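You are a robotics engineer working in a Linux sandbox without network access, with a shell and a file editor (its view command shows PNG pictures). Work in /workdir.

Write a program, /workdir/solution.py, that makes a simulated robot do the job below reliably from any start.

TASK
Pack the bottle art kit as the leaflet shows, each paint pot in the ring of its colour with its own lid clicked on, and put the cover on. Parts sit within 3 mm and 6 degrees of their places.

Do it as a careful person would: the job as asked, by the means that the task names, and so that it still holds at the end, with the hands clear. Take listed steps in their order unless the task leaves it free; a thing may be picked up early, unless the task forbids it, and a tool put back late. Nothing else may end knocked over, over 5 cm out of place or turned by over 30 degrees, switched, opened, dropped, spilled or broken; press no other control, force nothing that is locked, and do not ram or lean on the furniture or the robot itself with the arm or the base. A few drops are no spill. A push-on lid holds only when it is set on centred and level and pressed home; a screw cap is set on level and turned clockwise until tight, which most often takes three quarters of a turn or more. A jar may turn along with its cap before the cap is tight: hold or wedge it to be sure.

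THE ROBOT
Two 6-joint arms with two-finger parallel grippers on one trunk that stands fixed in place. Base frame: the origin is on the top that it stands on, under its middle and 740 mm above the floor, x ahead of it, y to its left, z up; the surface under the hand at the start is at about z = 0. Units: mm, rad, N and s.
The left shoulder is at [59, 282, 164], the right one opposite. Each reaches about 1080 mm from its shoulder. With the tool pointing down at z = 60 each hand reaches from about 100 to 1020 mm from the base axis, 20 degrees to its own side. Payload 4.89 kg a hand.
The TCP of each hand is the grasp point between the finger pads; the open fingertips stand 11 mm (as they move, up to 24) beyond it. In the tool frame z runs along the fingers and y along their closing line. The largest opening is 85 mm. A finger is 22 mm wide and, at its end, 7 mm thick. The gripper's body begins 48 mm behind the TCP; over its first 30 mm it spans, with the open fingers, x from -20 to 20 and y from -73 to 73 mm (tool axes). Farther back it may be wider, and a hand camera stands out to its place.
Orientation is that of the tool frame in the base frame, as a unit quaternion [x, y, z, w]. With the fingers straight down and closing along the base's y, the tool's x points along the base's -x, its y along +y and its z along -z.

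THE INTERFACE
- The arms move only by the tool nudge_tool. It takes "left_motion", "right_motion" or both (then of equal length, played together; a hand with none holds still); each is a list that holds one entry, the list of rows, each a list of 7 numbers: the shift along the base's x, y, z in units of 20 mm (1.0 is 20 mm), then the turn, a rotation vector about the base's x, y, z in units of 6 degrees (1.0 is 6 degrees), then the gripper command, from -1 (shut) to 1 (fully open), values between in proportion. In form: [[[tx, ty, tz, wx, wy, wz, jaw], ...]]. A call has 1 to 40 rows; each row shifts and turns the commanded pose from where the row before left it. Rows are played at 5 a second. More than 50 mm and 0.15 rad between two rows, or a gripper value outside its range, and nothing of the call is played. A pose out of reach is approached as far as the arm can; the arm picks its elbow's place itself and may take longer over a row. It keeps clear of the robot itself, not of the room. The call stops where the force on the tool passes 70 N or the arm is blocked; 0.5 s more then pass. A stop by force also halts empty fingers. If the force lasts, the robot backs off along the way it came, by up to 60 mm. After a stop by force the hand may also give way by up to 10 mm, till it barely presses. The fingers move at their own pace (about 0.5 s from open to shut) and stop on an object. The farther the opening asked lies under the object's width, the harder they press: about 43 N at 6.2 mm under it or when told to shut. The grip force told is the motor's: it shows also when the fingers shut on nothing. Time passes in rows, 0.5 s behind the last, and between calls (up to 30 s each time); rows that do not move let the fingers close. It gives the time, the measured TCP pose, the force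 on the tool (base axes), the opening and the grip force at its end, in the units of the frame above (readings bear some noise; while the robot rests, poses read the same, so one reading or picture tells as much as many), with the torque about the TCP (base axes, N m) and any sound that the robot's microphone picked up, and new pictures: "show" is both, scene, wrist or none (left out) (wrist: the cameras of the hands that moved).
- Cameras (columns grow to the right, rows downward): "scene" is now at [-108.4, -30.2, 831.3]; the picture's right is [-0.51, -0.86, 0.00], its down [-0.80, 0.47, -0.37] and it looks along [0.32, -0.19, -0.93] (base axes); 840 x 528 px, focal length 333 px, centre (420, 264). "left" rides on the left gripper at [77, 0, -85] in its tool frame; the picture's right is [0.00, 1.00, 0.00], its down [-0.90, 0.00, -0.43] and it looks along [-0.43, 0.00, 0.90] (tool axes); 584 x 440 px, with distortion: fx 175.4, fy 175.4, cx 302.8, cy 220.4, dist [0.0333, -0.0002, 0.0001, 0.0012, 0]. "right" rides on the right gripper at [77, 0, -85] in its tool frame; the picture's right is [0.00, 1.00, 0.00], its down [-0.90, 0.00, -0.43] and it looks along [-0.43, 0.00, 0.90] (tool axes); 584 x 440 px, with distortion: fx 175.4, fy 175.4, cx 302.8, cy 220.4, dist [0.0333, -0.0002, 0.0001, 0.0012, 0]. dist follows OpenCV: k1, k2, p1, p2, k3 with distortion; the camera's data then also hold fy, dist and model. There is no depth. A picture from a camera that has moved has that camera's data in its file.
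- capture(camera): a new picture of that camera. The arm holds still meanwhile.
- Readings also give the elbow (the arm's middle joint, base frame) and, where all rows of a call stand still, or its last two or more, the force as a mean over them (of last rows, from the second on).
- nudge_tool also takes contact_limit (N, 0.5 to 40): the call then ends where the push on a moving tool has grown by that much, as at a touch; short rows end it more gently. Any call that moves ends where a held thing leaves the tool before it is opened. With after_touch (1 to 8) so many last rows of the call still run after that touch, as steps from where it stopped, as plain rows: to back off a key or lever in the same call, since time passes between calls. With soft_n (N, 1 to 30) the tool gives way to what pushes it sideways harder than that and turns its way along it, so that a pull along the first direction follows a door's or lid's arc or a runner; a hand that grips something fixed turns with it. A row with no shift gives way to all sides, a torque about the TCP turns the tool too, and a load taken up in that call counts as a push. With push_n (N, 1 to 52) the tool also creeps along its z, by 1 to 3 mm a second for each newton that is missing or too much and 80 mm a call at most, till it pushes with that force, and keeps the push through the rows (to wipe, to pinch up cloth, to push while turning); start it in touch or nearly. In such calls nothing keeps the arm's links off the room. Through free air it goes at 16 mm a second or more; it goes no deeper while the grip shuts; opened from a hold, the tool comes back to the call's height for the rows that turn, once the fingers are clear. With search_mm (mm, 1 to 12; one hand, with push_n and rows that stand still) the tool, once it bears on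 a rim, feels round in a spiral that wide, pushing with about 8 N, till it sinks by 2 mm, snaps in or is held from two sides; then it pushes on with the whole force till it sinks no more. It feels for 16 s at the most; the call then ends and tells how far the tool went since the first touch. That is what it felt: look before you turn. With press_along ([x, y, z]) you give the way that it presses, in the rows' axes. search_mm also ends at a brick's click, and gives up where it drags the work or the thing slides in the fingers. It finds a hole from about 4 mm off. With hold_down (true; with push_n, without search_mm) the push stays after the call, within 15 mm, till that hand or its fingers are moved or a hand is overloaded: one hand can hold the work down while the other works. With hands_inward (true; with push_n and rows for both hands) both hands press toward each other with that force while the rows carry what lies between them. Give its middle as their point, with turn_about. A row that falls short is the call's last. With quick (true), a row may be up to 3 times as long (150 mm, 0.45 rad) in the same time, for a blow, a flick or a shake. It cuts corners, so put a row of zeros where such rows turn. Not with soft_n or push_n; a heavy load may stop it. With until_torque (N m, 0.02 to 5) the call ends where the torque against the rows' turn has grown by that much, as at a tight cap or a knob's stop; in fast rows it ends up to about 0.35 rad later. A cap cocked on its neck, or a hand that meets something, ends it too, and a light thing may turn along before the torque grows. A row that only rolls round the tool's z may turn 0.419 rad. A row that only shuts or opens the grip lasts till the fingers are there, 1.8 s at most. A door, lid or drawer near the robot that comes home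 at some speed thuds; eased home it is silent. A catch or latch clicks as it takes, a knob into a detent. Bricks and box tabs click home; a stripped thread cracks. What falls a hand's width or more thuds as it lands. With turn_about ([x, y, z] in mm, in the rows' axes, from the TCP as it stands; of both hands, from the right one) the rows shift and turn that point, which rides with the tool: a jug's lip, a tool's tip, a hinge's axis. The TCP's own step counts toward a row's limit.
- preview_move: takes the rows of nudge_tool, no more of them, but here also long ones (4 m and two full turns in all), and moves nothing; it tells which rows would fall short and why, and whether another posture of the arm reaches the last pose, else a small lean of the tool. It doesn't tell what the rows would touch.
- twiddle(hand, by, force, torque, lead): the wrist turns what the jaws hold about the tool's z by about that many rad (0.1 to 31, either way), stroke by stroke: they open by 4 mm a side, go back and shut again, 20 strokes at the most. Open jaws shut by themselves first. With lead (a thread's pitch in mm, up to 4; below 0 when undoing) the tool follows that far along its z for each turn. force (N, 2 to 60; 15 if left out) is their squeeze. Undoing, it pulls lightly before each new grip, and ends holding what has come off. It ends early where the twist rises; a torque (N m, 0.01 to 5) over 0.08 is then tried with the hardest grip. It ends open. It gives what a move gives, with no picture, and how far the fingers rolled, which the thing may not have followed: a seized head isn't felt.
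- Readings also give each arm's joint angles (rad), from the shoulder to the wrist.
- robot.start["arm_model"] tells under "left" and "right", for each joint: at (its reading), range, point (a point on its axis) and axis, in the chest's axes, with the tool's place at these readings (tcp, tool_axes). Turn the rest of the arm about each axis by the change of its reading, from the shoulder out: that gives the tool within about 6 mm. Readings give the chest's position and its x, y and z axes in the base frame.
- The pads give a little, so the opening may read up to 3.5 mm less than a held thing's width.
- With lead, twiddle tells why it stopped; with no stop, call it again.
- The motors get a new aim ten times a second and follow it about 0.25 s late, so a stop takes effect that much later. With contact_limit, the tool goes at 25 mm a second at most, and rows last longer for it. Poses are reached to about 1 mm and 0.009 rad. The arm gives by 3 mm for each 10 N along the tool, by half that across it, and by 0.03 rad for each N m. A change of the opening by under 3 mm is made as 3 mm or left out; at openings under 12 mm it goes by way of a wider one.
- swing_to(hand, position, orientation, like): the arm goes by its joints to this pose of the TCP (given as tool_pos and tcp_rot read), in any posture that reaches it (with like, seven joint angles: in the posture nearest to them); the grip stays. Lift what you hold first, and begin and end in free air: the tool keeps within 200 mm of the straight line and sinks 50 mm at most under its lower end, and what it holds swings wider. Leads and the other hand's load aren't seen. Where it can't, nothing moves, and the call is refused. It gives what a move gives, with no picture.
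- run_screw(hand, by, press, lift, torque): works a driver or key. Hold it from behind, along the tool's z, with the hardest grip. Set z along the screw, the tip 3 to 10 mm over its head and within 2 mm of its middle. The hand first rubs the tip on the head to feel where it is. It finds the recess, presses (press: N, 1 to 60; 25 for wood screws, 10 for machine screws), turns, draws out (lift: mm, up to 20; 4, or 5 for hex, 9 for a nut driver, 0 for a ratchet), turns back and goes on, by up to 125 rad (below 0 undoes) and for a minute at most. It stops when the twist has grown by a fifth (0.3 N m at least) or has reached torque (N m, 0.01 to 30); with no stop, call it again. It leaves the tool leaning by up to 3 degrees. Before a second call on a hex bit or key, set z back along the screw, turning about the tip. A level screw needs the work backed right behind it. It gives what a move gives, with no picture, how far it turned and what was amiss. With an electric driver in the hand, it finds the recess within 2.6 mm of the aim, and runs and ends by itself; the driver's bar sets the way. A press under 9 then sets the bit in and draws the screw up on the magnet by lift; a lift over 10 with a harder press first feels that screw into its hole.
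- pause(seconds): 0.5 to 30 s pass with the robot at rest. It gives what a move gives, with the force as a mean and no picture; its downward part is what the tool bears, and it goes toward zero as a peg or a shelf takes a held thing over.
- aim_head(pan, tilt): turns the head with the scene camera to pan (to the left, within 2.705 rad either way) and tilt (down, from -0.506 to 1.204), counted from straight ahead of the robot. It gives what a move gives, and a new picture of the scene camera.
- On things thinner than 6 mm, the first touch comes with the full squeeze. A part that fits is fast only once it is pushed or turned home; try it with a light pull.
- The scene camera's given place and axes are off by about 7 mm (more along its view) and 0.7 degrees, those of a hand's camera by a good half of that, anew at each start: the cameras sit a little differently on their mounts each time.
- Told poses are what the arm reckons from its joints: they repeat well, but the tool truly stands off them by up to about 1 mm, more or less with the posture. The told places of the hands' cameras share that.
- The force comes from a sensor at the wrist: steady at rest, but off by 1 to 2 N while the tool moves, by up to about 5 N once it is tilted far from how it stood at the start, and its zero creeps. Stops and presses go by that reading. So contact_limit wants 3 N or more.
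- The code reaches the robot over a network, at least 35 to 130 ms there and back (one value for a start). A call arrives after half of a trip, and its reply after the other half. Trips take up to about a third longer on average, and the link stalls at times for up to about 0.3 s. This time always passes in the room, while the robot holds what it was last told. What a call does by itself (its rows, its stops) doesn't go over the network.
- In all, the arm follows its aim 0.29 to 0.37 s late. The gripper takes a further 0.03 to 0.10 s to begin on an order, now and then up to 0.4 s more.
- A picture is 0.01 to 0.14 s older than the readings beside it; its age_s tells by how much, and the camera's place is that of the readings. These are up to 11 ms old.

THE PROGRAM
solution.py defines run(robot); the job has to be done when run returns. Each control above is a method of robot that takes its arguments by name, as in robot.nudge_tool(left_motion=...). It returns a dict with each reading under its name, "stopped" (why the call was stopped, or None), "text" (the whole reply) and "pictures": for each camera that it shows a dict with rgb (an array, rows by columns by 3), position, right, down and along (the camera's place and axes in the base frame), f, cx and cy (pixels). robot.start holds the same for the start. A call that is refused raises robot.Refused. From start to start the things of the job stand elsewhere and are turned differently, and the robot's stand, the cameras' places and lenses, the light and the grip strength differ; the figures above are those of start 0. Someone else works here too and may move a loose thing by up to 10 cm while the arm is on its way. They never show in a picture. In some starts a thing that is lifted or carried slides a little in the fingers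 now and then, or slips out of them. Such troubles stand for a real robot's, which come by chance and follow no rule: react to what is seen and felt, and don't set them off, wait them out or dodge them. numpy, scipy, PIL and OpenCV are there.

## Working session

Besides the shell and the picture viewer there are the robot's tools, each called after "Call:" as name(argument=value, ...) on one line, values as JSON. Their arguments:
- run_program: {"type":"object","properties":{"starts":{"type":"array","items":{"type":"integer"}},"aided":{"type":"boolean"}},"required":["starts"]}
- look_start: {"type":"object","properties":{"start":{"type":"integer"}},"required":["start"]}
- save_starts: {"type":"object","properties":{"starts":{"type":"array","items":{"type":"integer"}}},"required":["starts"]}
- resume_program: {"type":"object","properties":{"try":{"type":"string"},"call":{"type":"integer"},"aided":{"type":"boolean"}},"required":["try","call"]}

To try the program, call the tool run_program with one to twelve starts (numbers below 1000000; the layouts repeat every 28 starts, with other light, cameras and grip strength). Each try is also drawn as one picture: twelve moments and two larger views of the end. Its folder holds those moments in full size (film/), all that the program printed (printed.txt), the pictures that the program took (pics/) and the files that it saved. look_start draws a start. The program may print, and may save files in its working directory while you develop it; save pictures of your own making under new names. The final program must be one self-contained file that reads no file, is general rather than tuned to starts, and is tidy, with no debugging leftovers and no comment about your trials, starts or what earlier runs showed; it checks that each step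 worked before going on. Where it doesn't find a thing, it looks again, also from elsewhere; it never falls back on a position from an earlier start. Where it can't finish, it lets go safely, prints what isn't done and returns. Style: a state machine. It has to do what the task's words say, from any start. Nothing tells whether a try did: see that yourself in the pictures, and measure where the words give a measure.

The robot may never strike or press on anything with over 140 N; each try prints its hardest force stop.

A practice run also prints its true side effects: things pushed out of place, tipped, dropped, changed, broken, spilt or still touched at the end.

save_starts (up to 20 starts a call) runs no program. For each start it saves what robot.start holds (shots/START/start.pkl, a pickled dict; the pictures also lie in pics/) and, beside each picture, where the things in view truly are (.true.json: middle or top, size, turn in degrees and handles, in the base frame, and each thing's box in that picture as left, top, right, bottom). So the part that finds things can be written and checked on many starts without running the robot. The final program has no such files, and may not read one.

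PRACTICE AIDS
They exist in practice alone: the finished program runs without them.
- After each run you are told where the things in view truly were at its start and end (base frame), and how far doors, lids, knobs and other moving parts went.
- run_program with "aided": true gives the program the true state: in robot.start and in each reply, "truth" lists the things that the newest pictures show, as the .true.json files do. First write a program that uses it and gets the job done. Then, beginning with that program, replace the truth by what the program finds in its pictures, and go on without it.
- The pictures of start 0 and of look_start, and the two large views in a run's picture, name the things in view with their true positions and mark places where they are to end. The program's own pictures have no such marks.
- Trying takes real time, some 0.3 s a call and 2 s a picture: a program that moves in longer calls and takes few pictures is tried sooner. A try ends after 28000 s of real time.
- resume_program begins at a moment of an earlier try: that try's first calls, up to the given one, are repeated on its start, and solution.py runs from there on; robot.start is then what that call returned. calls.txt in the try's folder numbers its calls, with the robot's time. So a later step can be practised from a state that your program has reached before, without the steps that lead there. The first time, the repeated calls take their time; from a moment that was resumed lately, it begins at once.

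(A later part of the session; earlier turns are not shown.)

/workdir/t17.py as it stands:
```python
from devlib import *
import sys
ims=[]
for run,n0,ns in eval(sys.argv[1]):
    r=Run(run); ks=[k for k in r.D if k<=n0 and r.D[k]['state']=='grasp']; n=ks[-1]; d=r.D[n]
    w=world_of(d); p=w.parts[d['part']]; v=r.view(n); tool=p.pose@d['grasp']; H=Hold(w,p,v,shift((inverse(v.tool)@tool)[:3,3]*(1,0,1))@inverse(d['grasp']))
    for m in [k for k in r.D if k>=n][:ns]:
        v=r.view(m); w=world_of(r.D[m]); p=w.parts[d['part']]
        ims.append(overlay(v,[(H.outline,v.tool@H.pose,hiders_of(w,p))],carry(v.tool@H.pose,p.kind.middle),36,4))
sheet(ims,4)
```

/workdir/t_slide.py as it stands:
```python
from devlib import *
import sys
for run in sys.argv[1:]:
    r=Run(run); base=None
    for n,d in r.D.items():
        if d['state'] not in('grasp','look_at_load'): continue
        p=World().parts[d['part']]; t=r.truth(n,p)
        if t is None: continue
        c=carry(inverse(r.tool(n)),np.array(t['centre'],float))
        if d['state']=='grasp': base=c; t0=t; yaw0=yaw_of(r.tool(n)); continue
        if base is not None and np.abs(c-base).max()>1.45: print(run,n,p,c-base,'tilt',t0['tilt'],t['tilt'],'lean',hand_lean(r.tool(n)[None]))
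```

Call:
run_program(starts=[1,11,19,3,7,8,10,12], aided=true)

```text
start 1: the program ran to its end; ended at 592 s after 358 calls; force stops 0; side effects: none; picture: runs/020_start1/film.png
truly, at the start (base frame, mm): kit case middle [155.0, -31.0, 25.0], turned -89.0 degrees; blue kit pot middle [259.0, 256.0, 24.0], turned 55.0 degrees; yellow kit pot middle [179.0, 126.0, 24.0], turned -7.0 degrees; green kit pot middle [241.0, 152.0, 24.0], turned -30.0 degrees; red kit pot middle [38.0, 123.0, 15.0], turned -99.0 degrees; white kit pot middle [190.0, 306.0, 24.0], turned -4.0 degrees; black kit pot middle [287.0, 112.0, 24.0], turned -90.0 degrees; practice bottle middle [450.0, 20.0, 19.0], turned -11.0 degrees; sponge dauber middle [426.0, -162.0, 29.0], turned 94.0 degrees; orange kit brush middle [222.0, -347.0, 24.0], turned -90.0 degrees; purple kit brush middle [272.0, -347.0, 24.0], turned -90.0 degrees; clear kit cover middle [417.0, -358.0, 45.0], turned -90.0 degrees; blue kit pot lid middle [445.0, 211.0, 14.0], turned 53.0 degrees; yellow kit pot lid middle [451.0, 336.0, 14.0], turned -90.0 degrees; green kit pot lid middle [500.0, 266.0, 14.0], turned 77.0 degrees; red kit pot lid middle [466.0, -68.0, 14.0], turned -66.0 degrees
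truly, at the end (base frame, mm): kit case middle [179.0, -32.0, 26.0], turned -89.0 degrees; green kit pot middle [231.0, -30.0, 33.0], turned -27.0 degrees; black kit pot middle [184.0, -31.0, 33.0], turned 122.0 degrees; practice bottle middle [201.0, -122.0, 33.0], turned -89.0 degrees; sponge dauber middle [208.0, -73.0, 38.0], turned -84.0 degrees; orange kit brush middle [145.0, -37.0, 40.0], turned -89.0 degrees; purple kit brush middle [118.0, -37.0, 40.0], turned -89.0 degrees; clear kit cover middle [179.0, -32.0, 54.0], turned -89.0 degrees; blue kit pot lid middle [228.0, 65.0, 46.0], turned 114.0 degrees; yellow kit pot lid middle [229.0, 18.0, 46.0], turned -28.0 degrees; green kit pot lid middle [231.0, -30.0, 46.0], turned -42.0 degrees; red kit pot lid middle [182.0, 63.0, 46.0], turned -79.0 degrees; white kit pot lid middle [183.0, 17.0, 46.0], turned -125.0 degrees; black kit pot lid middle [184.0, -31.0, 46.0], turned 43.0 degrees; kit project board middle [337.0, -78.0, 14.0], turned -90.0 degrees
The kit is packed and covered.

start 11: the program ran to its end; ended at 639 s after 380 calls; force stops 0; side effects: none; picture: runs/020_start11/film.png
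truly, at the start (base frame, mm): kit case middle [154.0, -140.0, 25.0], turned -177.0 degrees; blue kit pot middle [225.0, 9.0, 24.0], turned 42.0 degrees; yellow kit pot middle [115.0, 103.0, 15.0], turned 138.0 degrees; green kit pot middle [287.0, 62.0, 24.0], turned -112.0 degrees; red kit pot middle [148.0, 70.0, 14.0], turned 90.0 degrees; white kit pot middle [185.0, 213.0, 24.0], turned -137.0 degrees; black kit pot middle [288.0, 2.0, 24.0], turned 113.0 degrees; practice bottle middle [407.0, 6.0, 19.0], turned 12.0 degrees; sponge dauber middle [329.0, -140.0, 29.0], turned 149.0 degrees; orange kit brush middle [222.0, -348.0, 24.0], turned -90.0 degrees; purple kit brush middle [272.0, -348.0, 24.0], turned -90.0 degrees; clear kit cover middle [417.0, -358.0, 45.0], turned -90.0 degrees; blue kit pot lid middle [357.0, 205.0, 14.0], turned 176.0 degrees; yellow kit pot lid middle [502.0, 193.0, 14.0], turned 36.0 degrees; green kit pot lid middle [476.0, 266.0, 14.0], turned 60.0 degrees; red kit pot lid middle [451.0, 95.0, 14.0], turned 14.0 degrees
truly, at the end (base frame, mm): kit case middle [154.0, -140.0, 25.0], turned -177.0 degrees; green kit pot middle [158.0, -190.0, 32.0], turned 161.0 degrees; black kit pot middle [156.0, -144.0, 32.0], turned -97.0 degrees; practice bottle middle [65.0, -164.0, 26.0], turned -177.0 degrees; sponge dauber middle [113.0, -169.0, 34.0], turned -93.0 degrees; orange kit brush middle [147.0, -106.0, 39.0], turned -177.0 degrees; purple kit brush middle [146.0, -80.0, 39.0], turned -177.0 degrees; clear kit cover middle [153.0, -140.0, 53.0], turned 3.0 degrees; blue kit pot lid middle [250.0, -186.0, 51.0], turned -109.0 degrees; yellow kit pot lid middle [204.0, -188.0, 48.0], turned 161.0 degrees; green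 kit pot lid middle [157.0, -190.0, 45.0], turned -102.0 degrees; red kit pot lid middle [248.0, -139.0, 51.0], turned -88.0 degrees; white kit pot lid middle [202.0, -142.0, 48.0], turned 15.0 degrees; black kit pot lid middle [155.0, -144.0, 45.0], turned 147.0 degrees; kit project board middle [337.0, -78.0, 14.0], turned -90.0 degrees
Setback: the black lid has shifted between the fingers.
The kit is packed and covered.

start 19: the program ran to its end; ended at 229 s after 127 calls; force stops 0; side effects: none; picture: runs/020_start19/film.png
truly, at the start (base frame, mm): kit case middle [207.0, -123.0, 26.0], turned 177.0 degrees; blue kit pot middle [241.0, 70.0, 24.0], turned -67.0 degrees; yellow kit pot middle [217.0, 211.0, 24.0], turned 37.0 degrees; green kit pot middle [269.0, 148.0, 24.0], turned -48.0 degrees; red kit pot middle [135.0, 136.0, 14.0], turned 90.0 degrees; white kit pot middle [139.0, 201.0, 14.0], turned 90.0 degrees; black kit pot middle [309.0, 34.0, 24.0], turned -112.0 degrees; practice bottle middle [441.0, -101.0, 19.0], turned -59.0 degrees; sponge dauber middle [471.0, -171.0, 29.0], turned -176.0 degrees; orange kit brush middle [222.0, -398.0, 24.0], turned -90.0 degrees; purple kit brush middle [272.0, -398.0, 24.0], turned -90.0 degrees; clear kit cover middle [417.0, -408.0, 45.0], turned -90.0 degrees; blue kit pot lid middle [523.0, 125.0, 5.0], turned 80.0 degrees; yellow kit pot lid middle [467.0, 59.0, 14.0], turned -168.0 degrees; green kit pot lid middle [492.0, 206.0, 14.0], turned -157.0 degrees; red kit pot lid middle [400.0, 16.0, 14.0], turned -173.0 degrees
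truly, at the end (base frame, mm): kit case middle [207.0, -123.0, 26.0], turned 177.0 degrees; blue kit pot middle [299.0, -179.0, 33.0], turned -41.0 degrees; green kit pot middle [204.0, -174.0, 33.0], turned -154.0 degrees; red kit pot middle [135.0, 136.0, 14.0], turned 90.0 degrees; white kit pot middle [139.0, 201.0, 14.0], turned 90.0 degrees; black kit pot middle [309.0, 34.0, 24.0], turned -112.0 degrees; practice bottle middle [441.0, -101.0, 19.0], turned -59.0 degrees; sponge dauber middle [471.0, -171.0, 29.0], turned -176.0 degrees; orange kit brush middle [222.0, -397.0, 24.0], turned -90.0 degrees; purple kit brush middle [272.0, -397.0, 24.0], turned -90.0 degrees; clear kit cover middle [417.0, -408.0, 45.0], turned -90.0 degrees; blue kit pot lid middle [523.0, 125.0, 5.0], turned 80.0 degrees; yellow kit pot lid middle [253.0, -176.0, 46.0], turned -52.0 degrees; green kit pot lid middle [204.0, -174.0, 46.0], turned 49.0 degrees; red kit pot lid middle [400.0, 16.0, 14.0], turned -173.0 degrees; white kit pot lid middle [376.0, 217.0, 14.0], turned -5.0 degrees
Cannot go on: the hand has no room to take the blue lid to its place.
Not done: blue lid, black pot, white pot, red pot, black lid, white lid, red lid, sponge dauber, white bottle, purple brush, orange brush, clear cover.

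start 3: the program ran to its end; ended at 551 s after 344 calls; force stops 0; side effects: none; picture: runs/020_start3/film.png
truly, at the start (base frame, mm): kit case middle [217.0, -45.0, 26.0], turned -8.0 degrees; blue kit pot middle [297.0, 207.0, 24.0], turned -131.0 degrees; yellow kit pot middle [46.0, 121.0, 15.0], turned 74.0 degrees; green kit pot middle [304.0, 307.0, 24.0], turned 85.0 degrees; red kit pot middle [222.0, 242.0, 24.0], turned -90.0 degrees; white kit pot middle [169.0, 167.0, 24.0], turned -76.0 degrees; black kit pot middle [224.0, 187.0, 24.0], turned 35.0 degrees; practice bottle middle [431.0, -48.0, 19.0], turned -5.0 degrees; sponge dauber middle [355.0, -170.0, 29.0], turned -180.0 degrees; orange kit brush middle [222.0, -347.0, 24.0], turned -90.0 degrees; purple kit brush middle [272.0, -347.0, 24.0], turned -90.0 degrees; clear kit cover middle [417.0, -358.0, 45.0], turned -90.0 degrees; blue kit pot lid middle [388.0, 177.0, 14.0], turned -94.0 degrees; yellow kit pot lid middle [455.0, 246.0, 14.0], turned 134.0 degrees; green kit pot lid middle [430.0, 301.0, 14.0], turned -5.0 degrees; red kit pot lid middle [479.0, 83.0, 14.0], turned 177.0 degrees
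truly, at the end (base frame, mm): kit case middle [217.0, -45.0, 26.0], turned -8.0 degrees; blue kit pot middle [131.0, 20.0, 33.0], turned -37.0 degrees; green kit pot middle [224.0, 6.0, 33.0], turned 167.0 degrees; practice bottle middle [309.0, -37.0, 33.0], turned -8.0 degrees; sponge dauber middle [262.0, -22.0, 38.0], turned 37.0 degrees; orange kit brush middle [217.0, -79.0, 40.0], turned -7.0 degrees; purple kit brush middle [213.0, -105.0, 40.0], turned -8.0 degrees; clear kit cover middle [218.0, -44.0, 54.0], turned -8.0 degrees; blue kit pot lid middle [131.0, 20.0, 46.0], turned 2.0 degrees; yellow kit pot lid middle [178.0, 13.0, 46.0], turned -159.0 degrees; green kit pot lid middle [224.0, 6.0, 46.0], turned -149.0 degrees; red kit pot lid middle [124.0, -26.0, 46.0], turned -12.0 degrees; white kit pot lid middle [172.0, -32.0, 46.0], turned 46.0 degrees; black kit pot lid middle [217.0, -39.0, 46.0], turned 66.0 degrees; kit project board middle [337.0, -78.0, 14.0], turned -90.0 degrees; art kit leaflet middle [616.0, -107.0, 133.0], turned -92.0 degrees
Setback: the yellow pot has shifted between the fingers.
The kit is packed and covered.

start 7: the program ran to its end; ended at 621 s after 356 calls; force stops 0; side effects: none; picture: runs/020_start7/film.png
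truly, at the start (base frame, mm): kit case middle [181.0, -153.0, 26.0], turned -180.0 degrees; blue kit pot middle [246.0, 231.0, 24.0], turned 54.0 degrees; yellow kit pot middle [196.0, 118.0, 24.0], turned -11.0 degrees; green kit pot middle [279.0, 296.0, 24.0], turned 141.0 degrees; red kit pot middle [41.0, 238.0, 15.0], turned -156.0 degrees; white kit pot middle [86.0, 122.0, 15.0], turned -88.0 degrees; black kit pot middle [287.0, 112.0, 24.0], turned -90.0 degrees; practice bottle middle [511.0, 208.0, 19.0], turned -119.0 degrees; sponge dauber middle [471.0, -193.0, 29.0], turned -163.0 degrees; orange kit brush middle [222.0, -348.0, 24.0], turned -90.0 degrees; purple kit brush middle [272.0, -348.0, 24.0], turned -90.0 degrees; clear kit cover middle [463.0, -411.0, 45.0], turned -10.0 degrees; blue kit pot lid middle [445.0, 1.0, 14.0], turned -63.0 degrees; yellow kit pot lid middle [394.0, 269.0, 14.0], turned 87.0 degrees; green kit pot lid middle [387.0, 182.0, 14.0], turned 71.0 degrees; red kit pot lid middle [461.0, 57.0, 14.0], turned 27.0 degrees
truly, at the end (base frame, mm): kit case middle [181.0, -153.0, 26.0], turned -180.0 degrees; blue kit pot middle [277.0, -203.0, 33.0], turned 71.0 degrees; green kit pot middle [182.0, -204.0, 33.0], turned 37.0 degrees; black kit pot middle [182.0, -157.0, 33.0], turned 45.0 degrees; practice bottle middle [91.0, -173.0, 33.0], turned -180.0 degrees; sponge dauber middle [140.0, -181.0, 38.0], turned -13.0 degrees; orange kit brush middle [177.0, -118.0, 40.0], turned 180.0 degrees; purple kit brush middle [177.0, -93.0, 40.0], turned -180.0 degrees; clear kit cover middle [181.0, -153.0, 54.0], turned -180.0 degrees; blue kit pot lid middle [277.0, -203.0, 46.0], turned -17.0 degrees; yellow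 kit pot lid middle [230.0, -204.0, 46.0], turned 147.0 degrees; green kit pot lid middle [182.0, -204.0, 46.0], turned -94.0 degrees; red kit pot lid middle [277.0, -157.0, 46.0], turned 57.0 degrees; white kit pot lid middle [230.0, -157.0, 46.0], turned 30.0 degrees; black kit pot lid middle [182.0, -157.0, 46.0], turned 38.0 degrees; kit project board middle [337.0, -78.0, 14.0], turned -90.0 degrees
Setback: the white lid has shifted between the fingers.
The kit is packed and covered.

start 8: the program ran to its end; ended at 507 s after 329 calls; force stops 0; side effects: none; picture: runs/020_start8/film.png
truly, at the start (base frame, mm): kit case middle [262.0, 22.0, 26.0], turned -90.0 degrees; blue kit pot middle [302.0, 277.0, 24.0], turned 150.0 degrees; yellow kit pot middle [53.0, 264.0, 15.0], turned 18.0 degrees; green kit pot middle [108.0, 113.0, 15.0], turned 40.0 degrees; red kit pot middle [1.0, 179.0, 15.0], turned 77.0 degrees; black kit pot middle [238.0, 327.0, 24.0], turned -115.0 degrees; practice bottle middle [444.0, 71.0, 19.0], turned -149.0 degrees; sponge dauber middle [381.0, -75.0, 29.0], turned -80.0 degrees; orange kit brush middle [222.0, -248.0, 24.0], turned -90.0 degrees; purple kit brush middle [272.0, -248.0, 24.0], turned -90.0 degrees; clear kit cover middle [494.0, -316.0, 45.0], turned 8.0 degrees; blue kit pot lid middle [363.0, 314.0, 14.0], turned 82.0 degrees; yellow kit pot lid middle [500.0, 349.0, 14.0], turned 167.0 degrees; green kit pot lid middle [427.0, 155.0, 14.0], turned 14.0 degrees; red kit pot lid middle [436.0, 352.0, 14.0], turned 83.0 degrees; white kit pot lid middle [422.0, 277.0, 14.0], turned -90.0 degrees
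truly, at the end (base frame, mm): kit case middle [262.0, 22.0, 26.0], turned -90.0 degrees; blue kit pot middle [314.0, 118.0, 33.0], turned -165.0 degrees; yellow kit pot middle [314.0, 71.0, 33.0], turned -41.0 degrees; green kit pot middle [314.0, 24.0, 33.0], turned 24.0 degrees; red kit pot middle [268.0, 118.0, 33.0], turned 93.0 degrees; white kit pot middle [268.0, 70.0, 33.0], turned -171.0 degrees; black kit pot middle [268.0, 23.0, 33.0], turned 79.0 degrees; practice bottle middle [283.0, -67.0, 33.0], turned -89.0 degrees; sponge dauber middle [291.0, -20.0, 38.0], turned 86.0 degrees; orange kit brush middle [222.0, -247.0, 24.0], turned -90.0 degrees; purple kit brush middle [384.0, -153.0, 14.0], turned 0.0 degrees; clear kit cover middle [494.0, -316.0, 45.0], turned 8.0 degrees; blue kit pot lid middle [314.0, 118.0, 46.0], turned 82.0 degrees; yellow kit pot lid middle [314.0, 71.0, 46.0], turned -88.0 degrees; green kit pot lid middle [314.0, 24.0, 46.0], turned -104.0 degrees; red kit pot lid middle [268.0, 118.0, 46.0], turned -7.0 degrees
Setback: the purple brush has shifted between the fingers.
Cannot go on: the hand has no room to take the purple brush to its place.
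Not done: purple brush, orange brush, clear cover.

start 10: the program ran to its end; ended at 618 s after 360 calls; force stops 0; side effects: none; picture: runs/020_start10/film.png
truly, at the start (base frame, mm): kit case middle [225.0, -113.0, 26.0], turned 173.0 degrees; blue kit pot middle [251.0, 303.0, 24.0], turned -113.0 degrees; yellow kit pot middle [221.0, 152.0, 24.0], turned 105.0 degrees; green kit pot middle [307.0, 229.0, 24.0], turned 8.0 degrees; red kit pot middle [170.0, 98.0, 24.0], turned -130.0 degrees; white kit pot middle [76.0, 65.0, 15.0], turned -33.0 degrees; black kit pot middle [341.0, 38.0, 24.0], turned -167.0 degrees; practice bottle middle [432.0, -43.0, 19.0], turned -138.0 degrees; sponge dauber middle [419.0, -184.0, 29.0], turned 26.0 degrees; orange kit brush middle [222.0, -348.0, 24.0], turned -90.0 degrees; purple kit brush middle [272.0, -348.0, 24.0], turned -90.0 degrees; clear kit cover middle [480.0, -451.0, 42.0], turned -155.0 degrees; blue kit pot lid middle [516.0, 175.0, 11.0], turned 104.0 degrees; yellow kit pot lid middle [394.0, 321.0, 14.0], turned -41.0 degrees; green kit pot lid middle [457.0, 330.0, 14.0], turned -39.0 degrees; red kit pot lid middle [397.0, 60.0, 14.0], turned 98.0 degrees
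truly, at the end (base frame, mm): kit case middle [226.0, -113.0, 26.0], turned 173.0 degrees; blue kit pot middle [314.0, -175.0, 33.0], turned -85.0 degrees; green kit pot middle [221.0, -163.0, 33.0], turned -105.0 degrees; black kit pot middle [226.0, -117.0, 33.0], turned -22.0 degrees; practice bottle middle [133.0, -122.0, 33.0], turned 174.0 degrees; sponge dauber middle [181.0, -135.0, 38.0], turned 170.0 degrees; orange kit brush middle [226.0, -78.0, 40.0], turned 173.0 degrees; purple kit brush middle [229.0, -52.0, 40.0], turned 173.0 degrees; clear kit cover middle [226.0, -113.0, 54.0], turned 173.0 degrees; blue kit pot lid middle [314.0, -175.0, 46.0], turned 111.0 degrees; yellow kit pot lid middle [268.0, -169.0, 46.0], turned 11.0 degrees; green kit pot lid middle [221.0, -163.0, 46.0], turned 148.0 degrees; red kit pot lid middle [320.0, -129.0, 46.0], turned 46.0 degrees; white kit pot lid middle [273.0, -123.0, 46.0], turned 96.0 degrees; black kit pot lid middle [226.0, -117.0, 46.0], turned -22.0 degrees; kit project board middle [337.0, -78.0, 14.0], turned -90.0 degrees
Setback: the white lid has shifted between the fingers.
The kit is packed and covered.

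start 12: the program ran to its end; ended at 686 s after 428 calls; force stops 0; side effects: none; picture: runs/020_start12/film.png
truly, at the start (base frame, mm): kit case middle [262.0, -178.0, 26.0], turned -90.0 degrees; blue kit pot middle [228.0, 48.0, 24.0], turned -160.0 degrees; yellow kit pot middle [202.0, 0.0, 24.0], turned -96.0 degrees; green kit pot middle [225.0, 154.0, 24.0], turned -168.0 degrees; red kit pot middle [130.0, -6.0, 15.0], turned 116.0 degrees; white kit pot middle [89.0, 123.0, 15.0], turned 102.0 degrees; black kit pot middle [327.0, 205.0, 24.0], turned -114.0 degrees; practice bottle middle [407.0, -117.0, 19.0], turned -164.0 degrees; sponge dauber middle [409.0, -198.0, 29.0], turned -130.0 degrees; orange kit brush middle [222.0, -448.0, 24.0], turned -90.0 degrees; purple kit brush middle [272.0, -448.0, 24.0], turned -90.0 degrees; clear kit cover middle [417.0, -458.0, 45.0], turned -90.0 degrees; blue kit pot lid middle [516.0, 117.0, 11.0], turned -130.0 degrees; yellow kit pot lid middle [475.0, 49.0, 14.0], turned 160.0 degrees; green kit pot lid middle [357.0, 12.0, 14.0], turned -90.0 degrees; red kit pot lid middle [409.0, 31.0, 14.0], turned 127.0 degrees
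truly, at the end (base frame, mm): kit case middle [262.0, -178.0, 26.0], turned -90.0 degrees; black kit pot middle [268.0, -176.0, 33.0], turned 34.0 degrees; practice bottle middle [283.0, -268.0, 33.0], turned -89.0 degrees; sponge dauber middle [291.0, -219.0, 38.0], turned 27.0 degrees; orange kit brush middle [228.0, -182.0, 40.0], turned -90.0 degrees; purple kit brush middle [202.0, -182.0, 40.0], turned -90.0 degrees; clear kit cover middle [263.0, -178.0, 54.0], turned -90.0 degrees; blue kit pot lid middle [314.0, -82.0, 46.0], turned -72.0 degrees; yellow kit pot lid middle [314.0, -130.0, 46.0], turned 128.0 degrees; green kit pot lid middle [314.0, -176.0, 46.0], turned 150.0 degrees; red kit pot lid middle [268.0, -82.0, 46.0], turned 82.0 degrees; white kit pot lid middle [268.0, -129.0, 46.0], turned -7.0 degrees; black kit pot lid middle [268.0, -176.0, 46.0], turned 167.0 degrees; kit project board middle [337.0, -178.0, 14.0], turned -90.0 degrees; art kit leaflet middle [624.0, -221.0, 133.0], turned -91.0 degrees
Setback: the black pot has shifted between the fingers.
Setback: the white pot has shifted between the fingers.
Setback: the orange brush has shifted between the fingers.
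Setback: no way is free for the orange brush.
Setback: no way is free for the orange brush.
Setback: no way is free for the orange brush.
Setback: the orange brush has shifted between the fingers.
Setback: the orange brush has shifted between the fingers.
The kit is packed and covered.
```

```bash
cd /workdir; for s in 8 12; do echo == $s; awk '/CHOOSE purple brush/{f=1} f' runs/020_start$s/log.txt | grep -v "  case\|audit\|CHOOSE.*\(lid\|pot\|daub\|bott\)" | cut -c1-170 | head -$([ $s = 8 ] && echo 22 || echo 90) | tail -70; done; grep -h SLID runs/020_*/log.txt | cut -c1-100;  python3 t_slide.py 020_start8 020_start12 | grep brush | head -30
```

```text
== 8
CHOOSE purple brush 310 475 [274.38, -18.0, 0.59]
  plan purple brush cost 0.31 lean [0.55] open 28 spot None
  look 312 True 0.95 132.36 [0.12, -0.3, -0.51] [272.2, -248.41, 23.56] T[272, -247, 24] y-90 t9
  hold 0.91 96.45 [0.26, 0.08, -0.25, 0.0, -0.27, 0.27]
  grip 315 9.6 [0.02, 0.4, -0.14] [0.3, 0.5, 0.5]
  held 0.66 111.22 | loose 0.89 [0.28, -0.09, 4.93, -0.01, -6.63, -0.2] SLID
SETBACK 318 the purple brush has shifted between the fingers
  held 0.89 110.53 | loose 0.89 [-0.02, 0.02, -0.0, -0.0, 0.08, 0.03] 
  load 320 [384.09, -155.57, 53.89] T[385, -155, 58] y0 t11 off [250.72, 12.5, 89.96]
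  call 321 [382.2, -153.7, 37.2] F [-0.3, -1.2, 2.1] w 9.6 stopped in row 16 (right hand): the force on the tool changed by as much as was asked; the []
  check 324 True 0.99 131.33 [0.26, 0.38, -0.47, -0.03, -0.54, -0.21] [249.24, -27.84, 89.94] T[384, -153, 14] y0 t9 T[262, 22, 26] y-90 t0
CHOOSE purple brush 324 500 [249.24, -27.84, 89.94]
  plan purple brush cost 4.01 lean [0.54] open 28 spot None
  look 326 True 1.0 131.84 [0.05, -0.05, -0.54] [383.96, -153.62, 13.0] T[384, -153, 14] y0 t9
CHOOSE purple brush 326 502 [249.32, -28.39, 89.93]
  plan purple brush cost 5.33 lean [0.87] open 28 spot None
  look 328 True 1.0 138.69 [-0.2, -0.12, -0.15] [383.75, -153.74, 12.85] T[384, -153, 14] y0 t9
CHOOSE purple brush 328 504 [249.25, -28.54, 89.85]
STUCK 328 the hand has no room to take the purple brush to its place
== 12
SETBACK 339 the orange brush has shifted between the fingers
  held 0.53 106.99 | loose 0.89 [7.06, -0.05, 2.2, -0.0, -15.54, 0.09] SLID
  load 342 [295.19, 0.82, 56.85] T[296, 1, 56] y0 t63 off [195.29, 15.6, 89.9]
SETBACK 342 no way is free for the orange brush
SETBACK 342 no way is free for the orange brush
SETBACK 342 no way is free for the orange brush
  call 343 [298.6, 0.7, 47.0] F [0.8, -0.7, -0.2] w 9.9 stopped in row 11 (right hand): the force on the tool changed by as much as was asked; the []
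LOST orange brush
found orange brush 0.8 0.89 [299.32, 0.53, 13.75] tilt 90.1 False T[299, 1, 14] y0 t63
CHOOSE orange brush 353 578 [196.45, -27.5, 89.91]
  plan orange brush cost 4.06 lean [0.11] open 28 spot None
  look 355 True 0.96 130.59 [-0.17, 0.26, -0.16] [299.15, 0.79, 13.59] T[299, 1, 14] y0 t63
  hold 0.92 99.38 [-0.06, 0.04, 0.15, -0.0, 0.01, 0.11]
  grip 358 9.6 [0.66, 0.28, -0.31] [-0.5, -0.4, 0.9]
  held 0.71 111.52 | loose 0.9 [-0.05, -0.06, -1.51, 0.0, 0.25, -0.03] 
  load 361 [228.33, -182.74, 80.58] T[228, -182, 82] y-90 t63 off [0.18, 39.51, 0.3]
  held 0.51 111.52 | loose 0.8 [-0.11, -0.04, -2.46, 0.0, 1.89, 0.1] SLID
SETBACK 363 the orange brush has shifted between the fingers
  held 0.92 107.3 | loose 0.92 [0.02, -0.01, 0.05, -0.0, -0.1, -0.06] 
  load 366 [300.83, 0.41, 53.77] T[300, 0, 53] y0 t63 off [197.07, 13.24, 90.11]
  call 367 [296.7, 0.5, 33.6] F [0.5, -0.8, 1.5] w 9.6 stopped in row 16 (right hand): the force on the tool changed by as much as was asked; the []
  check 370 True 0.98 130.84 [0.19, -0.17, -0.5, 0.0, -0.17, 0.09] [197.25, -27.04, 90.29] T[301, 0, 14] y0 t63 T[262, -178, 26] y-90 t0
CHOOSE orange brush 370 606 [197.25, -27.04, 90.29]
  plan orange brush cost 4.0 lean [0.17] open 28 spot None
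  look 372 True 0.97 130.92 [0.24, 0.2, -0.32] [301.87, 0.37, 13.18] T[301, 0, 14] y0 t63
  hold 0.9 95.49 [0.15, 0.04, -0.01, -0.0, -0.11, 0.09]
  grip 375 9.6 [-0.27, -0.34, 0.6] [-0.2, -0.4, 0.6]
  held 0.87 106.8 | loose 0.87 [0.03, -0.05, -0.16, 0.0, -0.04, -0.01] 
  load 378 [228.11, -183.27, 81.04] T[228, -182, 82] y-90 t63 off [0.69, 39.76, 0.09]
  held 0.61 106.79 | loose 0.89 [-0.04, -0.03, -3.79, -0.0, 4.72, 0.13] SLID
SETBACK 380 the orange brush has shifted between the fingers
  held 0.68 107.36 | loose 1.0 [-0.26, 0.04, 5.23, -0.01, -6.97, -0.15] SLID
  load 383 [301.59, -0.4, 49.21] T[301, 0, 51] y0 t64 off [196.57, 8.44, 90.14]
  held 0.98 106.6 | loose 0.98 [0.05, 0.03, -0.08, -0.0, 0.04, -0.0] 
  load 385 [301.3, 1.05, 54.08] T[301, 1, 56] y0 t63 off [197.8, 13.3, 90.15]
  call 386 [297.3, 0.0, 36.3] F [-0.1, -0.1, 0.6] w 9.6 stopped in row 18 (right hand): the force on the tool changed by as much as was asked; the []
  check 389 True 0.99 129.33 [-0.16, -0.36, -0.62, 0.0, 0.05, 0.12] [196.91, -27.39, 90.23] T[301, 0, 14] y0 t63 T[262, -178, 26] y-90 t0
CHOOSE orange brush 389 636 [196.91, -27.39, 90.23]
  plan orange brush cost 4.0 lean [0.05] open 28 spot None
  look 391 True 0.98 130.74 [0.3, -0.08, -0.19] [301.59, -0.1, 13.2] T[301, 0, 14] y0 t63
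  hold 0.92 95.61 [0.24, 0.07, 0.06, -0.0, -0.03, 0.17]
  grip 394 9.6 [-0.38, -0.19, -0.41] [0.1, -0.6, 0.5]
  held 0.84 109.53 | loose 0.84 [0.03, -0.13, -0.09, 0.0, -0.01, -0.02] 
  load 397 [228.72, -183.04, 81.06] T[229, -182, 82] y-90 t64 off [0.32, 39.55, 0.46]
  held 0.54 109.54 | loose 0.85 [0.07, -0.11, -3.84, -0.01, 4.45, 0.1] SLID
  load 399 [228.91, -182.57, 56.06] T[229, -182, 53] y-90 t64 off [0.43, 14.2, 4.61]
  call 400 [228.5, -176.3, 62.3] F [-0.1, 0.0, 0.5] w 9.6 stopped in row 14 (right hand): the force on the tool changed by as much as was asked; the []
  held 0.87 110.21 | loose 0.87 [0.07, -0.05, 0.02, 0.0, 0.01, 0.07] 
  load 401 [228.28, -182.56, 46.0] T[228, -182, 43] y-90 t64 off [0.13, 3.62, 0.11]
  INSERT orange brush 0 drop 0.0 force [-0.1, 0.0, 0.5] [0.13, 3.62, 0.11]
  held 0.87 110.21 | loose 0.87 [0.07, -0.05, 0.01, -0.0, 0.03, 0.05] 
  load 403 [228.28, -182.46, 53.5] T[228, -182, 51] y-90 t64 off [0.41, 10.57, 0.06]
  call 404 [228.1, -176.0, 61.9] F [-0.5, 0.1, 0.4] w 9.6 stopped in row 10 (right hand): the force on the tool changed by as much as was asked; the []
  held 0.88 110.21 | loose 0.88 [0.04, -0.08, 0.03, -0.0, 0.01, 0.04] 
  load 405 [227.72, -182.23, 45.59] T[228, -182, 43] y-90 t63 off [0.62, 3.14, 0.1]
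  INSERT orange brush 1 drop 0.0 force [-0.5, 0.1, 0.4] [0.62, 3.14, 0.1]
  check 408 True 0.88 123.25 [0.02, -0.6, -0.14, 0.0, 0.34, 0.04] [0.6, -0.14, 0.34] T[228, -182, 40] y-90 t63 T[262, -178, 26] y-90 t0
CHOOSE orange brush 408 660 [0.6, -0.14, 0.34]
CHOOSE clear cover 408 660 [319.74, -10.41, 0.48]
CHOOSE purple brush 412 663 [0.33, -1.05, 0.19]
CHOOSE orange brush 412 663 [0.5, -0.32, 0.09]
CHOOSE clear cover 412 663 [319.83, -6.29, 0.64]
  plan clear cover cost 0.1 lean [0.0] open 34 spot None
  look 414 True 0.89 104.31 [-0.11, 0.34, 0.3] [416.97, -457.64, 45.01] T[417, -458, 45] y-90 t0
  hold 0.78 76.98 [-0.44, 0.02, -0.0, -0.01, 0.0, 0.01]
  grip 417 15.8 [-0.14, 0.06, 0.35] [0.5, -0.5, 0.3]
  held 0.87 74.81 | loose 0.87 [-0.05, -0.02, -0.05, -0.0, 0.03, 0.05] 
  load 420 [262.86, -179.01, 94.52] T[263, -179, 94] y-90 t1 off [0.99, 40.1, 0.57]
  held 0.88 74.8 | loose 0.88 [0.03, -0.01, -0.01, 0.0, -0.01, 0.04] 
  load 422 [262.63, -177.95, 70.32] T[263, -179, 70] y-90 t1 off [0.46, 16.39, 0.62]
  held 0.13 113.39 | loose 0.91 [6.91, 0.01, 1.34, -0.02, 4.39, 0.21] SLID
  held 0.55 45.91 | loose 0.86 [-0.19, -0.03, -4.04, 0.01, -0.9, 0.01] SLID
  held 0.2 50.18 | loose 0.93 [-0.56, 0.01, -2.02, -0.0, -0.23, -0.0] SLID
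  held 0.53 92.84 | loose 0.81 [-0.53, 0.01, 2.7, -0.01, -0.88, -0.0] SLID
  held 0.71 39.8 | loose 0.94 [-0.9, 0.04, 2.44, -0.0, 4.01, -0.01] SLID
  held 0.35 39.74 | loose 0.9 [-3.27, -0.05, 5.51, 0.0, 8.77, 0.03] SLID
  held 0.25 113.74 | loose 0.78 [-5.87, 0.1, -0.82, -0.02, -17.32, -0.19] SLID
  held 0.53 106.99 | loose 0.89 [7.06, -0.05, 2.2, -0.0, -15.54, 0.09] SLID
  held 0.51 111.52 | loose 0.8 [-0.11, -0.04, -2.46, 0.0, 1.89, 0.1] SLID
  held 0.61 106.79 | loose 0.89 [-0.04, -0.03, -3.79, -0.0, 4.72, 0.13] SLID
  held 0.68 107.36 | loose 1.0 [-0.26, 0.04, 5.23, -0.01, -6.97, -0.15] SLID
  held 0.54 109.54 | loose 0.85 [0.07, -0.11, -3.84, -0.01, 4.45, 0.1] SLID
  held 0.62 100.36 | loose 0.84 [2.74, -0.05, -2.88, -0.02, 0.7, -0.02] SLID
  held 0.73 52.63 | loose 0.93 [1.85, 0.0, 0.69, -0.0, -21.94, -0.0] SLID
  held 0.66 111.22 | loose 0.89 [0.28, -0.09, 4.93, -0.01, -6.63, -0.2] SLID
020_start12 339 orange brush [ 0.09 -0.7  -2.05] tilt 9 66 lean [0.11]
020_start12 342 orange brush [-0.08  0.04 -1.97] tilt 9 63 lean [17.25]
```

```bash
cd /workdir && sed -i 's/p.kind.middle),36,4))/p.kind.middle),*eval(sys.argv[2])))/; s/sheet(ims,4)/sheet([i[:,i.shape[1]\/\/2-int(sys.argv[4]):i.shape[1]\/\/2+int(sys.argv[4])] for i in ims],int(sys.argv[3]))/' t17.py && python3 t17.py "[('020_start8',315,3),('020_start12',339,3),('020_start12',375,4)]" "(170,3)" 10 70
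```

```text
(no output)
```

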